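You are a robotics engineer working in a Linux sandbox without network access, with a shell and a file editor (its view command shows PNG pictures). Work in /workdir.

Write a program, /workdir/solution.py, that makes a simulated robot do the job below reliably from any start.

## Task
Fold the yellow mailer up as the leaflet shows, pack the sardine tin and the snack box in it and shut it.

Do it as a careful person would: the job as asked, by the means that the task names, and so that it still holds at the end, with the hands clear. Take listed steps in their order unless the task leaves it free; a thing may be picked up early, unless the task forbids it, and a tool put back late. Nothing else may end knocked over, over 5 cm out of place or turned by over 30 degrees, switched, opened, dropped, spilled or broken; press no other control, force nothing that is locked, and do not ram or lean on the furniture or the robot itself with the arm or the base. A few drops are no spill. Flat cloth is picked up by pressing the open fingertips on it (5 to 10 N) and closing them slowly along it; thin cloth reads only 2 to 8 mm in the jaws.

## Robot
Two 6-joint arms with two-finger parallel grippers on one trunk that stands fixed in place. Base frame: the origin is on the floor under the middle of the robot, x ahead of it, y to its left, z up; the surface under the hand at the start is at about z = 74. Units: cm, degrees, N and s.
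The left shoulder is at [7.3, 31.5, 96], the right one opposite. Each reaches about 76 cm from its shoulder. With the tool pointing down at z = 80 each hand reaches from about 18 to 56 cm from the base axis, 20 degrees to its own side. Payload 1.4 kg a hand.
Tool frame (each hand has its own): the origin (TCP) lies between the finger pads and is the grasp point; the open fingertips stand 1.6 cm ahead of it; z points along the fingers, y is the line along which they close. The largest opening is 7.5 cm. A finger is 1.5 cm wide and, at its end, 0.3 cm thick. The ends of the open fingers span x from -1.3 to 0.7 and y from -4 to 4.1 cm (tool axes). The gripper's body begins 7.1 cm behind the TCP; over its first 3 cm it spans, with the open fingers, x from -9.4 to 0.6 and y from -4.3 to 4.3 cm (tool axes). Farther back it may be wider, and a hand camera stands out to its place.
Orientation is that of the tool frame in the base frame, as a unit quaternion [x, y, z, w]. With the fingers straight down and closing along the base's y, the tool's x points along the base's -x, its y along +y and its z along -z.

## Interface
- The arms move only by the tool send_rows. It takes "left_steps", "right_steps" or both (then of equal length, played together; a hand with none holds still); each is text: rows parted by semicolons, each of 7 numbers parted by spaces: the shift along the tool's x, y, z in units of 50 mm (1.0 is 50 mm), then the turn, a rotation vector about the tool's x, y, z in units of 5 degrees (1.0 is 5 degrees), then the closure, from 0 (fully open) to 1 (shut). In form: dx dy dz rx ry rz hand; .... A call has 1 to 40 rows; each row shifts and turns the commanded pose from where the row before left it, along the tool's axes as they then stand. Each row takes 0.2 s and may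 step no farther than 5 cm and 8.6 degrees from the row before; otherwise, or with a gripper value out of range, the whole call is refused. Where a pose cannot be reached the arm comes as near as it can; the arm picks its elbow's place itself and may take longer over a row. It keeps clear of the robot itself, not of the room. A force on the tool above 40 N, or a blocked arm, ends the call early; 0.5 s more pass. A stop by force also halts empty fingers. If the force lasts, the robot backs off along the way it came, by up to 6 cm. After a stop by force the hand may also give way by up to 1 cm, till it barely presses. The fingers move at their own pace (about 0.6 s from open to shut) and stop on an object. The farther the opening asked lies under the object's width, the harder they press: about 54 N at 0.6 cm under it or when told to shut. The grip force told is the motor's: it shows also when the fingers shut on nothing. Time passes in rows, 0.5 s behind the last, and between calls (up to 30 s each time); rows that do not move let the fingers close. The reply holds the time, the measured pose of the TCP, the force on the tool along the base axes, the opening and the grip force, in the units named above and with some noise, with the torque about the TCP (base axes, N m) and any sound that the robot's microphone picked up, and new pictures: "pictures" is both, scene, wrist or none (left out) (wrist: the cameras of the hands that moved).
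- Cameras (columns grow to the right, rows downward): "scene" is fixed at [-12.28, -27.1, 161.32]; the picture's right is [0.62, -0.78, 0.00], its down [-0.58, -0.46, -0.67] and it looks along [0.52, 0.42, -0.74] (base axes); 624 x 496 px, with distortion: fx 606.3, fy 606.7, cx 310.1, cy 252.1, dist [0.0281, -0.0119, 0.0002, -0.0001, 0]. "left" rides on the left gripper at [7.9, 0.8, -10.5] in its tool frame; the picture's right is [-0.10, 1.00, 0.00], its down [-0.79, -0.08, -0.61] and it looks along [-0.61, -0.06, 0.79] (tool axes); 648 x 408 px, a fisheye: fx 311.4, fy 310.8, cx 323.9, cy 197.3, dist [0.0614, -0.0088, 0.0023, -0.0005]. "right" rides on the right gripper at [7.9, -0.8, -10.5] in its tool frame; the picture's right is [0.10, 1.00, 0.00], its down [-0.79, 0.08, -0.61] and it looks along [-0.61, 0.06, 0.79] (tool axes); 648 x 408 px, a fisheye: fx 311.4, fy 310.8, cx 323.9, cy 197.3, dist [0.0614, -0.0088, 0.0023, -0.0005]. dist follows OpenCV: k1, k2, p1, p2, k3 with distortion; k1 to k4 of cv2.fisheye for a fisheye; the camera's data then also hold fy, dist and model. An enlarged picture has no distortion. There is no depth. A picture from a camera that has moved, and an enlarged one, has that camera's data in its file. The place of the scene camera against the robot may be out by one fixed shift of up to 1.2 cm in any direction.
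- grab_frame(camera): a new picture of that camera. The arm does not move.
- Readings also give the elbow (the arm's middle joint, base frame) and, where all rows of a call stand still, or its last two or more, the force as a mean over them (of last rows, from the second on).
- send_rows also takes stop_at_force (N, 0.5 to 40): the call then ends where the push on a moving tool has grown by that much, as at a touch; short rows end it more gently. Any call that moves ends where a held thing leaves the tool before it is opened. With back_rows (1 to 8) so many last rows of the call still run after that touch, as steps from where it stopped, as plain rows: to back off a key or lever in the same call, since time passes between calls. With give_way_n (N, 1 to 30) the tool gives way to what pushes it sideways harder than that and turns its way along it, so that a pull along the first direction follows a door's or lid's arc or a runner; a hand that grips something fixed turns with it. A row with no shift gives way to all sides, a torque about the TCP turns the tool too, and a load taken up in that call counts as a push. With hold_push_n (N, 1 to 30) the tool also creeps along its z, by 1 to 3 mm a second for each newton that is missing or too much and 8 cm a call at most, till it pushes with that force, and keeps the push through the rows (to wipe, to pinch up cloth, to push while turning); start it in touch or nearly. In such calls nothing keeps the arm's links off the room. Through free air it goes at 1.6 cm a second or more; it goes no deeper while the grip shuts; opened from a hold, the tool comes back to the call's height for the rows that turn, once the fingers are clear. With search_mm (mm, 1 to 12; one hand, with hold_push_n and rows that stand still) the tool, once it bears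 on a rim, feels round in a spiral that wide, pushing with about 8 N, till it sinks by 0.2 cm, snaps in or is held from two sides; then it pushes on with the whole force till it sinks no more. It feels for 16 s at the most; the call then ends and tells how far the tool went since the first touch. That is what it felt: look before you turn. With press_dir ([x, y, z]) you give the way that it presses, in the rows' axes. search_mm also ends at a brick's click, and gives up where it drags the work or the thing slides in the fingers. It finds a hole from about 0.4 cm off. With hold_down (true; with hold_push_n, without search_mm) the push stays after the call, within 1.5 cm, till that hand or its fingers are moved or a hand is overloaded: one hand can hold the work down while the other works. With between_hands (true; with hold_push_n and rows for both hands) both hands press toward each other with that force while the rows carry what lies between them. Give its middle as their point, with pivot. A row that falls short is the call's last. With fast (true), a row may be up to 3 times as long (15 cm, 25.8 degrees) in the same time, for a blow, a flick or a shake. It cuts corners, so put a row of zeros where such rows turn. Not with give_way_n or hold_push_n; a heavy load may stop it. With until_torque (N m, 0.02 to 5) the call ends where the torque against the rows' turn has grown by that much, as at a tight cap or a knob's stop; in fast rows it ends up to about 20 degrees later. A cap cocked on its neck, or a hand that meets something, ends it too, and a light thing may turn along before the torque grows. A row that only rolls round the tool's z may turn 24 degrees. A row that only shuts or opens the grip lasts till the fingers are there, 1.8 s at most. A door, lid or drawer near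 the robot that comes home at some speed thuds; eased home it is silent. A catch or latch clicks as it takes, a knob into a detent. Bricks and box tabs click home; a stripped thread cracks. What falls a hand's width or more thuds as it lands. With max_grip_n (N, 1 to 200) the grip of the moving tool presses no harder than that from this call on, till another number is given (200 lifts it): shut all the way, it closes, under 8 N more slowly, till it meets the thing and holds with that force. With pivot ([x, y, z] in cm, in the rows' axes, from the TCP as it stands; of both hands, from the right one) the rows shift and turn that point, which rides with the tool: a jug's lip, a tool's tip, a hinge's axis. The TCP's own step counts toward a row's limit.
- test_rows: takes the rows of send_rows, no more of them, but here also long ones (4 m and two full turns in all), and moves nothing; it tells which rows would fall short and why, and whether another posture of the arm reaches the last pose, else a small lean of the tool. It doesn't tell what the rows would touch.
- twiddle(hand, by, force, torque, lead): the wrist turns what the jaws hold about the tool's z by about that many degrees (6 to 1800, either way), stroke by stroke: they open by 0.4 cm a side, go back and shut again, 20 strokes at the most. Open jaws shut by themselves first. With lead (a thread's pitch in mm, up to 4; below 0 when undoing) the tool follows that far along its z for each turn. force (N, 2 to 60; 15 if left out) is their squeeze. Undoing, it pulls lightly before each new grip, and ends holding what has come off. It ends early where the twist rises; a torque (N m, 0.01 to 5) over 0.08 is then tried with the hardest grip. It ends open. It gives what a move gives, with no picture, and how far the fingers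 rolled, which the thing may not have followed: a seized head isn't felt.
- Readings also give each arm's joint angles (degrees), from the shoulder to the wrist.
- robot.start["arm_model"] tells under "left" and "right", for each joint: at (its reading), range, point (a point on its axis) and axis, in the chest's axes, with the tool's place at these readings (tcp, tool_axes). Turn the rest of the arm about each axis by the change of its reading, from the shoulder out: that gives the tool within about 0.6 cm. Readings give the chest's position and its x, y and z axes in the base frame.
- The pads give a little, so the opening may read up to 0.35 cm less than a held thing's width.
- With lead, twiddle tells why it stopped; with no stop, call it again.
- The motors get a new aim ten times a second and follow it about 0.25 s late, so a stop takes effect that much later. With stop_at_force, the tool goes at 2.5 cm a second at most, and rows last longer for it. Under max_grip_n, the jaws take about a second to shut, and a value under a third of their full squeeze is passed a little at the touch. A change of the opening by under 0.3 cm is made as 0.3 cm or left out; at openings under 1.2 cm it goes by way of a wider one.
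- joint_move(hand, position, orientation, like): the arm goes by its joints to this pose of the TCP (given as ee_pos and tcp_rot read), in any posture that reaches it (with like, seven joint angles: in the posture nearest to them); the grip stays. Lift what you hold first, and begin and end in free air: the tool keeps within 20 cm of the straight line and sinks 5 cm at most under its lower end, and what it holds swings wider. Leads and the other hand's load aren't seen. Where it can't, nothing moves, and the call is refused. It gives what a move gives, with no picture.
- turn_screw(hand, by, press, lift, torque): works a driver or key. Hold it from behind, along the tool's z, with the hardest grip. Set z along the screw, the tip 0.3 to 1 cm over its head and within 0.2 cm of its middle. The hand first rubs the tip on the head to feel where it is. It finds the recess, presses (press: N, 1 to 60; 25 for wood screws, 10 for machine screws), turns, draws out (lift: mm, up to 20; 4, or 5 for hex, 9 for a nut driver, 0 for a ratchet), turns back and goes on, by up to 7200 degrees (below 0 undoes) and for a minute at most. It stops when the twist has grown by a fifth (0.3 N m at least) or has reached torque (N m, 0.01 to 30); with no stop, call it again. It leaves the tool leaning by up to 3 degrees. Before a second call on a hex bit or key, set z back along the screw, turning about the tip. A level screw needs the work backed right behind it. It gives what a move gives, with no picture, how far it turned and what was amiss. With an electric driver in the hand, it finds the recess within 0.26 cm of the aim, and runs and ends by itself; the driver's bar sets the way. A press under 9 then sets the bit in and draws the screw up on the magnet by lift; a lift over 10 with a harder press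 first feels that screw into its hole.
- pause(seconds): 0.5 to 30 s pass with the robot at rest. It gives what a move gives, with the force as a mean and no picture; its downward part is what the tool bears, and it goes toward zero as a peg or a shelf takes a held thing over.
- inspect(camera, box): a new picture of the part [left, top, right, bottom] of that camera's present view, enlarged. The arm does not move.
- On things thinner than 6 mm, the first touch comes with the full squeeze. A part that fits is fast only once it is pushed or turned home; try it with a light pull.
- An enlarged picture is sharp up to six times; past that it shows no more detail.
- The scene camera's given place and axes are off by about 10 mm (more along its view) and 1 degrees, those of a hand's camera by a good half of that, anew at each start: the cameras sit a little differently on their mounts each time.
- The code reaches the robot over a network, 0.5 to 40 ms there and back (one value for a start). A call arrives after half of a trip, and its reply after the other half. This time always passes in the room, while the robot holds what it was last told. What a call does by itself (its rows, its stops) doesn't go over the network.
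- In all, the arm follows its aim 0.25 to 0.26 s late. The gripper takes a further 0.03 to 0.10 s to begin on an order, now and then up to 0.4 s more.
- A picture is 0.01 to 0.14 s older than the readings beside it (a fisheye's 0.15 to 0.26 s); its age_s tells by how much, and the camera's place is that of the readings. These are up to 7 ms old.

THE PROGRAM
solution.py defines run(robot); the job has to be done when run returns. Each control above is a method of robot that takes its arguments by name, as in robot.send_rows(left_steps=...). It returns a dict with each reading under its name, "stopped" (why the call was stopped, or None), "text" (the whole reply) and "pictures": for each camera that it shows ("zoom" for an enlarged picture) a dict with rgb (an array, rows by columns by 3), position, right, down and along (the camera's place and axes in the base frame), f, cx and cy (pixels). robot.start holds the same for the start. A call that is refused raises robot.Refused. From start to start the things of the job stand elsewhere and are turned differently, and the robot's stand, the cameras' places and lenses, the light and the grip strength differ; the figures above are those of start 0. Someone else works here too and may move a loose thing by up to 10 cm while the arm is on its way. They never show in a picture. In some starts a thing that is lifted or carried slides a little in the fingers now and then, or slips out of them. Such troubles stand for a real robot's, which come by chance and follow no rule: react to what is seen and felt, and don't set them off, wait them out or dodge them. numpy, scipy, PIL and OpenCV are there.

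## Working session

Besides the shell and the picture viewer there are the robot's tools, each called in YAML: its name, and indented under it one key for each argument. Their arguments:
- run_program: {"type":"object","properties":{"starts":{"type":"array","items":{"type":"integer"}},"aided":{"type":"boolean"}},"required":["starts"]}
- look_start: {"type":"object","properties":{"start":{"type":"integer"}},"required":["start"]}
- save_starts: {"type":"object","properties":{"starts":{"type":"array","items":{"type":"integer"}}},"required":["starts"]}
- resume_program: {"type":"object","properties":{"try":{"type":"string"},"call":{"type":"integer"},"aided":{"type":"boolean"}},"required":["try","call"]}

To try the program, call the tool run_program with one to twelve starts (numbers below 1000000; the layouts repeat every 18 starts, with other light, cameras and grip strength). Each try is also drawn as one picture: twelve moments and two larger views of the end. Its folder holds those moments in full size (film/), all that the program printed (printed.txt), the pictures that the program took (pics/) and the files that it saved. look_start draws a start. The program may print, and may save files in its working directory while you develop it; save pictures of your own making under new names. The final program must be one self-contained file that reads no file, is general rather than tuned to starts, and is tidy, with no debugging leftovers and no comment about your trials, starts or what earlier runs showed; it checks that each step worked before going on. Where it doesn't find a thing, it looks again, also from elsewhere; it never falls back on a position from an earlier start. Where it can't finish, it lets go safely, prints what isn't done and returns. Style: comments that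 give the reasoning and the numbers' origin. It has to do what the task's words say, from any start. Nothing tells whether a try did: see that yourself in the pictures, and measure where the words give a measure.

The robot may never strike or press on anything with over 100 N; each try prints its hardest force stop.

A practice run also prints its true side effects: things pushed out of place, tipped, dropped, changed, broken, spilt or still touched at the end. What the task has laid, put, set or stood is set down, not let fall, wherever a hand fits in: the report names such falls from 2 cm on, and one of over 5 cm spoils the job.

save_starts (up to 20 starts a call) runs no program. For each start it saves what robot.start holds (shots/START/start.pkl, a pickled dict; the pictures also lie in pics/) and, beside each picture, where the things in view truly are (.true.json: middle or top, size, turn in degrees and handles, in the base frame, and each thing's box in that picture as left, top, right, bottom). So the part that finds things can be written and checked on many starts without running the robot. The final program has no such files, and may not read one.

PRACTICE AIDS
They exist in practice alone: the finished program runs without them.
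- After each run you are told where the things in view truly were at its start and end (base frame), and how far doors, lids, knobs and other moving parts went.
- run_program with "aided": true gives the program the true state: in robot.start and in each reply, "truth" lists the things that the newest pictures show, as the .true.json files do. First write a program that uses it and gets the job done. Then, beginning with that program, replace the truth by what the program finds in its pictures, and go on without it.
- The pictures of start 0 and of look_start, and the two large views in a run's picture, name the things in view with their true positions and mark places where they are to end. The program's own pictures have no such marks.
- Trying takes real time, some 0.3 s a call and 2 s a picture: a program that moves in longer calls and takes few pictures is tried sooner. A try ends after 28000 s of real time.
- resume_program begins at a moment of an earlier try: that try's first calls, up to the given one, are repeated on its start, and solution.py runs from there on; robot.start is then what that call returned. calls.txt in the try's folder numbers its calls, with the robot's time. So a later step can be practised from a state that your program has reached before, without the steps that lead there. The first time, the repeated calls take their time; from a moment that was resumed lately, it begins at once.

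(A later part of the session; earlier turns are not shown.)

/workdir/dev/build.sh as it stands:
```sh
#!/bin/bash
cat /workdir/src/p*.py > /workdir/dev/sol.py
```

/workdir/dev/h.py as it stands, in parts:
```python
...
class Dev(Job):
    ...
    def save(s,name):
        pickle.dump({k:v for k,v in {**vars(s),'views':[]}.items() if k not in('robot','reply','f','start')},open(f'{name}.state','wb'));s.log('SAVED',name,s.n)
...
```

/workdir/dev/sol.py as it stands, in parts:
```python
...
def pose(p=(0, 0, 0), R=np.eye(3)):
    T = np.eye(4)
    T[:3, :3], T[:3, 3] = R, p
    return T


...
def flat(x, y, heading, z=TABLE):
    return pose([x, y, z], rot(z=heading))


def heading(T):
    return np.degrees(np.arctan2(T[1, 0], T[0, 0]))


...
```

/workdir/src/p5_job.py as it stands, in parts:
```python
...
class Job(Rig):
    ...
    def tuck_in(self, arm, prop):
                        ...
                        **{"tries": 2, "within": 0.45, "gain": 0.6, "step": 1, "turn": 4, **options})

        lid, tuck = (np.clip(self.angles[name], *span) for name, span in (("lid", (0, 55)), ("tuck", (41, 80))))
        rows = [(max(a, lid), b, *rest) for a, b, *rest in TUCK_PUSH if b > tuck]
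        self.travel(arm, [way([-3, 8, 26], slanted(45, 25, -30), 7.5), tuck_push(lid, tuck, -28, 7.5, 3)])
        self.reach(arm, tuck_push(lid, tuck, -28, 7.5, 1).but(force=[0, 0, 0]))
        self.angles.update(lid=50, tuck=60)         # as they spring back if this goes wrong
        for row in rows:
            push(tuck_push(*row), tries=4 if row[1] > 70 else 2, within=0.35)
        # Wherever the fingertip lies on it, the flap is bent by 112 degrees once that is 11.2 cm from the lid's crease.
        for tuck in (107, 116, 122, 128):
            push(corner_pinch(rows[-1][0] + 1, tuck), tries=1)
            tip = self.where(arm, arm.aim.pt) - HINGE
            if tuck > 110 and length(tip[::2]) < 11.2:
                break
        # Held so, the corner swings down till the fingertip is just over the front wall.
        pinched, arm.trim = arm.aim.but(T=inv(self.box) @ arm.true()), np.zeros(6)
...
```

```bash
cd /workdir && dev/lg 76 19 | sed 's/BW9[01] //;s/FW9[01] //;s/rW95 //' | cut -c1-160
```

```text
SAVED 15 612
#613 carry:1087 t872 R(-6.1,-4.7,2.6)e(0.1,-0.2,-0.3) o0.22 | dM(-0.2,-0.3,1)t1
#614 carry:1089 t873 R(-6.0,-4.8,2.7)e(0.1,-0.3,-0.3) o0.22 | dM(0.1,-0.5,1)
#615 carry:1090 t874 R(-6.0,-4.7,2.5) o0.22 | dM(0.1,-0.4,1)
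#616 carry:1090 t875 R(-6.0,-4.6,2.5) o0.22 | dM(0.0,-0.2,1)
#617 carry:1090 t876 R(-6.0,-4.6,2.4) o0.22 | dM(0.0,-0.1,1)
#618 let_go:1079 t876 R(-6.0,-4.6,2.4) o0.22 | dM(-0.2,0.0,2)
#619 let_go:1079 t877 R(-6.1,-4.7,2.4) o0.22 | dM(-0.3,0.0,2)
#620 let_go:1079 t878 R(-6.2,-4.5,2.5) o0.22 | dM(-0.3,0.0,3)
#621 jaws t879 R(-6.2,-4.3,2.6) o2.81 | dM(-0.3,0.0,1)
#622 let_go:1083 t880 R(-6.1,-11.7,12.1)e(0.1,0.5,0.7) o2.81 | dM(-0.3,0.0,1)
#623 place_backstop:1297 t882 R(-2.1,-27.4,13.8)e(-0.1,-0.4,-0.2) o3.1 | dM(-0.3,0.0,1)
#624 place_backstop:1298 t886 R(9.8,-1.5,3.6) o0.0 | dM(-0.3,0.0,1)
#625 place_backstop:1299 t888 R(6.7,-1.5,2.8)e(-0.2,-0.3,-0.3) o0.0 | dM(-0.3,0.0,1)
#626 place_backstop:1299 t888 R(6.7,-1.4,2.9) o0.0 | dM(-0.3,0.0,1)
#627 place_backstop:1299 t889 R(6.8,-1.3,3.0) o0.0 | dM(-0.3,0.0,1)
#628 locate:993 t890 L(-5.6,8.2,19.8)e(0.3,0.2,-0.5) o7.49 | dM(-0.3,0.0,1)
  MEASURE err(0.13,0.09,0.2) prior(0.3,-0.0,-1) lid 1>2.1/0.1 tuck 0>4.1/-0.3 143 0.7 
#631 fold_tuck:1321 t896 L(6.3,9.3,24.5) o3.89 | dM(-0.1,-0.1,-0)
#632 fold_tuck:1322 t897 L(6.4,5.2,21.6) o3.89 | dM(-0.1,-0.1,-0)
#633 fold_tuck:1322 t898 L(6.2,5.3,21.4) o3.89 | dM(-0.1,-0.1,-0)
#634 fold_tuck:1322 t899 L(6.3,5.3,21.5) o3.89 | dM(-0.1,-0.1,-0)
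#636 jaws t902 L(6.3,5.3,21.3) o0.22 | dM(-0.2,-0.1,-0)
#637 fold_tuck:1326 t907 L(2.5,5.1,18.9)e(-0.5,-0.2,-0.0) o0.25 | L5 T74 dM(0.2,-0.2,-2)
#639 fold_tuck:1328 t913 L(3.9,5.2,20.7) o0.22 | L2 T41 dM(0.1,-0.2,-1)
#640 jaws t914 L(3.9,5.2,20.7) o3.02 | L2 T41 dM(0.1,-0.2,-1)
#641 fold_tuck:1330 t915 L(0.5,12.7,24.5) o3.02 | L2 dM(0.1,-0.2,-1)
SAVED 16 641
#642 locate:993 t919 L(-5.5,8.2,19.9)e(0.2,0.0,-0.4) o7.49 | L2 T41 dM(0.1,-0.2,-1)
  MEASURE err(0.07,-0.02,-0.6) prior(-0.1,0.2,1) lid 2>5.2/1.6 tuck 41>47.7/40.8 124 0.55 
#645 tuck_in:1376 t926 L(3.7,-2.9,22.8)e(-0.2,0.1,-0.5)F(-6,5,-4) o7.49 | L2 T41 dM(-0.1,0.0,1)
#646 tuck_in:1377 t927 L(3.0,-3.1,21.7)F(8,-5,2) o7.49 | L3 T43 dM(-0.1,0.0,1)
#647 tuck_in:1377 t928 L(2.7,-3.1,22.0) o7.49 | L3 T42 dM(-0.1,0.0,1)
#648 tuck_in:1377 t928 L(2.6,-3.0,21.7)F(-6,4,-2) o7.49 | L4 T43 dM(-0.1,0.0,1)
#649 push:1371 t930 L(-1.5,-3.2,19.0)e(0.1,-0.2,-0.3)F(3,-3,3) o7.49 R(6.9,-1.1,3.1) o0.0 | L19 T56 dM(-0.1,0.0,1)
#650 push:1371 t931 L(-1.7,-3.2,19.0) o7.49 R(6.9,-1.1,3.1) o0.0 | L19 T56 dM(-0.1,0.0,1)
#651 push:1371 t932 L(-3.4,-3.1,17.4) o7.49 R(6.9,-1.1,3.1) o0.0 | L28 T59 dM(-0.1,0.0,1)
#652 push:1371 t933 L(-4.8,-3.0,15.4) o7.49 R(6.7,-1.1,3.1) o0.0 | L37 T64 dM(-0.1,0.0,1)
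#653 push:1371 t934 L(-5.3,-3.0,13.8)e(-0.4,0.0,-0.2)F(-2,-1,4) o7.2 R(6.7,-1.0,3.1) o0.0 | L42 T74 dM(-0.1,0.0,1)
#654 push:1371 t935 L(-5.3,-2.9,13.7)e(-0.4,0.1,-0.3) o7.2 R(6.8,-1.0,3.1) o0.0 | L42 T74 dM(-0.1,0.0,1)
#655 push:1371 t936 L(-5.3,-2.9,13.6)e(-0.4,0.1,-0.3) o7.2 R(6.8,-1.0,3.2) o0.0 | L42 T75 dM(-0.1,0.0,1)
#656 push:1371 t937 L(-5.3,-2.9,13.6)e(-0.4,0.1,-0.3)F(-5,1,3) o7.2 R(6.8,-1.0,3.2) o0.0 | L42 T75 dM(0.0,0.0,1)
#657 push:1371 t938 L(-4.6,-2.8,12.7)F(-5,1,4) o6.84 R(6.8,-1.0,3.2)F(5,0,-3) o0.0 | L41 T94 dM(0.0,0.0,1)
#658 push:1371 t939 L(-3.5,-2.8,11.9)e(0.7,0.2,0.2)F(-10,5,3) o6.44 R(6.9,-1.0,3.2) o0.0 | L42 T115 dM(0.0,0.0,1)
#659 push:1371 t940 L(-3.4,-2.8,11.9)e(0.8,0.2,0.2)F(-2,-0,5) o6.44 R(6.9,-1.0,3.2) o0.0 | L42 T115 dM(0.0,0.0,1)
#660 push:1371 t940 L(-3.6,-2.9,11.7)e(0.6,0.1,0.0) o6.44 R(6.9,-1.0,3.2) o0.0 | L42 T114 dM(0.0,0.0,1)
#661 push:1371 t941 L(-3.7,-2.9,11.6)e(0.5,0.1,-0.1) o6.44 R(6.9,-1.0,3.2) o0.0 | L42 T113 dM(0.0,0.0,1)
#662 push:1371 t942 L(-3.7,-2.9,11.8)e(0.6,0.1,0.4) o5.4 R(6.9,-1.2,3.2) o0.0 | L38 T112 dM(-0.1,0.0,1)
#663 push:1371 t943 L(-3.7,-3.0,11.5) o4.75 R(6.8,-1.2,3.1) o0.0 | L42 T117 dM(-0.1,0.0,1)
#664 push:1371 t944 L(-4.0,-2.9,9.7)e(0.3,0.1,-0.3) o4.72 R(6.8,-1.1,3.1) o0.0 | L51 T120 dM(-0.1,0.0,1)
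#665 push:1371 t945 L(-4.1,-3.0,8.5)e(0.5,0.1,-0.0) o4.72 R(6.7,-1.1,3.1) o0.0 | L57 T121 dM(-0.1,0.0,1)
#666 push:1371 t946 L(-4.2,-3.0,8.6)e(0.5,0.0,0.1) o4.72 R(6.7,-1.1,3.0) o0.0 | L56 T121 dM(-0.1,0.0,1)
#667 push:1371 t947 L(-4.3,-3.0,7.2)e(0.6,0.0,0.2) o4.72 R(6.8,-1.1,3.0) o0.0 | L64 T121 dM(-0.1,0.0,1)
#668 push:1371 t947 L(-4.4,-3.2,7.2)e(0.4,-0.1,0.2) o4.72 R(6.8,-1.1,3.0) o0.0 | L64 T121 dM(-0.1,0.0,1)
#669 push:1371 t949 L(-5.5,-3.4,7.6)e(0.1,-0.4,0.6) o6.08 R(7.8,-1.2,3.1)e(0.9,-0.1,0.0) o0.0 | L69 T103 dM(0.1,-0.2,1)
#670 push:1371 t950 L(-5.5,-3.4,7.5)e(0.1,-0.4,0.5)F(-2,-0,7) o6.08 R(7.3,-1.2,2.9)e(0.4,-0.1,-0.2) o0.0 | L70 T103 dM(0.1,-0.2,1)
#671 push:1371 t951 L(-6.5,-3.3,6.5)e(-0.3,-0.3,-0.4)F(-5,2,2) o6.41 R(6.8,-1.2,2.9)e(0.3,-0.1,-0.2) o0.0 | L84 T95 dM(-0.3,-0.2,1)
#672 push:1371 t952 L(-6.6,-3.2,6.5)e(-0.4,-0.2,-0.4)F(-4,3,3) o6.41 R(6.7,-1.3,3.0) o0.0 | L85 T95 dM(-0.3,-0.2,1)
#673 push:1371 t953 L(-6.9,-3.1,6.5) o7.2 R(6.7,-1.1,3.2) o0.0 | FW89 L86 T94 dM(-0.1,-0.2,1)
#674 push:1371 t954 L(-7.0,-3.0,6.5) o7.49 R(6.9,-1.1,3.1) o0.0 | FW89 L86 T93 dM(0.1,-0.2,1)
#675 tuck_in:1394 t956 L(-6.7,-2.9,14.6)e(0.3,0.1,-0.7)F(-4,3,-2) o7.49 | FW89 L86 T93 dM(0.1,-0.2,1)
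#676 locate:993 t957 L(-5.7,8.0,19.9)e(0.3,0.0,-0.4) o7.49 | FW89 L86 T93 dM(0.1,-0.2,1)
  MEASURE err(0.30,0.20,-0.9) prior(-0.1,0.2,-1) lid 86>85.5/86.0 tuck 90>90.0/93.4 138 0.65 
#679 shut:1340 t960 L(-3.2,0.0,11.7)e(0.3,0.0,-0.3)F(-5,4,-0) o1.98 | FW89 L86 T93 dM(-0.3,-0.2,1)
#680 shut:1341 t961 L(-3.1,0.1,9.5)e(0.4,0.1,-0.5) o1.98 | FW89 L86 T93 dM(-0.3,-0.2,1)
#681 shut:1341 t962 L(-3.4,-0.0,9.8)F(-4,4,0) o1.98 | FW89 L86 T93 dM(-0.3,-0.2,1)
#682 shut:1341 t963 L(-3.5,0.0,9.8)F(-5,4,-0) o1.98 | FW89 L86 T94 dM(-0.3,-0.2,1)
#683 shut:1343 t964 L(-4.1,0.4,6.4)e(-0.6,0.4,-0.2)F(0,-2,8) o1.94 | FW89 L91 T88 dM(-0.3,-0.2,1)
#684 shut:1343 t965 L(-4.2,0.4,6.3)e(-0.7,0.4,-0.3)F(-1,-1,14) o1.94 | FW89 L91 T88 dM(-0.3,-0.2,1)
#685 shut:1345 t966 L(-3.8,0.1,9.0) o1.98 | FW89 L91 T88 dM(-0.3,-0.2,1)
#686 remove_backstop:1303 t968 R(9.4,-19.2,7.8)e(-0.3,-0.3,-0.2) o0.0 | FW89 L91 T88 dM(-0.3,-0.2,1)
#687 remove_backstop:1304 t971 R(-2.0,-27.3,13.8) o2.99 | FW89 L91 T88 dM(-0.3,-0.2,1)
#688 locate:993 t973 L(-5.8,7.9,19.9)e(0.2,-0.1,-0.3) o7.49 | FW89 L91 T88 dM(-0.3,-0.2,1)
  MEASURE err(0.22,0.23,-1.1) prior(0.3,0.2,-1) lid 90>85.9/91.1 165 0.73 
SAVED 17 690
DONE
#692 withdraw:1595 t979 R(-5.2,-32.7,28.1)e(-0.3,-0.2,-0.2)F(-4,2,-4) o2.99 | dM(-0.2,-0.2,1)
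END t 981
```

```bash
cd /workdir && sed -i 's/push(tuck_push(\*row), tries=4 if row\[1\] > 70 else 2, within=0.35)/push(tuck_push(*row), tries=3 if row[1] > 90 else 2)/' src/p5_job.py && cat > dev/exp.py <<'E'
from h import *
class D(Dev):
    k=0
    def tuck_in(s,*a):
        s.k+=1
        if s.k==1: s.box=s.box@pose([-1.7,0,0.6])
        try: super().tuck_in(*a)
        finally: s.box=flat(*s.box[:2,3],heading(s.box))
    def locate(s,*a,**k):
        s.box=flat(*s.box[:2,3],heading(s.box));return super().locate(*a,**k)
    def attempt(s,name,f,*a):
        r=super().attempt(name,f,*a);return r
    def reopen(s,arm):
        s.save('r%d'%s.k);super().reopen(arm)
def run(robot):
    d=D(robot,load=(76,16))
    d.run(16)
E
dev/build.sh
```

```text
(no output)
```

resume_program:
  try: "076_start19"
  call: 641
  aided: true

```text
start 19: the program ran to its end; ended at 1214 s after 226 calls; force stops 0; side effects: none; picture: runs/077_start19/film.png
truly, at the start (base frame, cm): yellow mailer middle [32.8, -5.6, 74.1], turned -96.0 degrees; sardine tin middle [54.8, 18.3, 75.0], turned -156.0 degrees; yellow mailer inside top [33.2, -5.7, 74.3], turned -96.0 degrees; snack box middle [62.7, -32.1, 75.0], turned -28.0 degrees; yellow mailer right wall top middle [30.9, -22.5, 74.1], turned to 0.0 degrees (shut 90.0, open 0.0); yellow mailer right inner wall middle [30.5, -25.9, 74.1], turned to 0.0 degrees (shut 90.0, open 0.0); yellow mailer right outer wall middle [31.3, -19.0, 74.1], turned to 0.0 degrees (shut 90.0, open 0.0); yellow mailer right back ear middle [40.5, -19.3, 74.1], turned to 0.0 degrees (shut 90.0, open 0.0); yellow mailer right front ear middle [22.3, -17.3, 74.1], turned to -0.0 degrees (shut 90.0, open 0.0); saltine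 stack middle [45.2, 43.2, 78.3], turned -83.0 degrees; yellow mailer right lid wing middle [49.9, -19.2, 74.1], turned to 0.0 degrees (shut 90.0, open 0.0); tomato paste can middle [45.2, 52.0, 78.3], turned -83.0 degrees; yellow mailer back wall middle [42.1, -6.7, 74.1], turned to -0.0 degrees (shut 90.0, open 0.0); yellow mailer front wall middle [23.6, -4.6, 74.1], turned to 0.0 degrees (shut 90.0, open 0.0); yellow mailer lid middle [51.1, -7.7, 74.1], turned to -0.0 degrees (shut 90.0, open 0.0); salsa jar middle [54.0, 43.2, 78.0], turned -97.0 degrees
truly, at the end (base frame, cm): yellow mailer middle [39.6, -1.2, 74.1], turned -111.0 degrees; sardine tin middle [39.7, -1.0, 75.3], turned 70.0 degrees; yellow mailer inside top [40.0, -1.3, 74.3], turned -111.0 degrees; snack box middle [39.8, -0.7, 77.3], turned -109.0 degrees; saltine stack middle [45.2, 43.2, 78.3], turned -83.0 degrees; tomato paste can middle [45.2, 52.0, 78.3], turned -83.0 degrees; salsa jar middle [54.0, 43.2, 78.0], turned -97.0 degrees; yellow mailer right lid wing middle [40.3, -11.0, 86.6], turned to 95.0 degrees (shut 90.0, open 0.0); drying sachet pack middle [49.2, -56.0, 79.2], turned -83.0 degrees; yellow mailer right wall top middle [36.1, -10.5, 80.5], turned to 89.3 degrees (shut 90.0, open 0.0); saltine stack middle [54.0, 52.0, 78.3], turned -97.0 degrees; yellow mailer right outer wall middle [36.0, -10.8, 77.3], turned to 89.6 degrees (shut 90.0, open 0.0); yellow mailer right back ear middle [39.3, -11.7, 77.2], turned to 89.5 degrees (shut 90.0, open 0.0); yellow mailer right inner wall middle [36.2, -10.2, 77.4], turned to 90.0 degrees (shut 90.0, open 0.0); yellow mailer left front ear middle [39.9, 9.4, 77.2], turned to 89.5 degrees (shut 90.0, open 0.0); yellow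 mailer left wall top middle [43.1, 8.2, 80.4], turned to 90.9 degrees (shut 90.0, open 0.0)
truly, parts that move: yellow mailer right wall top turns from 90 (shut) to 0 (open) degrees: 0 at the start, 0 to 89.5 on the way, 89.3 at the end; yellow mailer right inner wall turns from 90 (shut) to 0 (open) degrees: 0 at the start, 0 to 90 on the way, 90 at the end; yellow mailer right outer wall turns from 90 (shut) to 0 (open) degrees: 0 at the start, 0 to 89.6 on the way, 89.6 at the end; yellow mailer right back ear turns from 90 (shut) to 0 (open) degrees: 0 at the start, 0 to 89.5 on the way, 89.5 at the end; yellow mailer right front ear turns from 90 (shut) to 0 (open) degrees: -0 at the start, -0 to -0 on the way, -0 at the end; yellow mailer right lid wing turns from 90 (shut) to 0 (open) degrees: 0 at the start, 0 to 95.3 on the way, 95 at the end; yellow mailer back wall turns from 90 (shut) to 0 (open) degrees: -0 at the start, -0 to 91.2 on the way, 89.3 at the end; yellow mailer front wall turns from 90 (shut) to 0 (open) degrees: 0 at the start, 0 to 90.7 on the way, 89.2 at the end
Trying to shut the lid: the lid crease is bent by only 4 degrees.
Trying to shut the lid: the lid crease is bent by only 3 degrees.
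Trying to shut the lid: the lid crease is bent by only 3 degrees.
Trying to shut the lid: the lid crease is bent by only 2 degrees.
Trying to shut the lid: the lid crease is bent by only 2 degrees.
```

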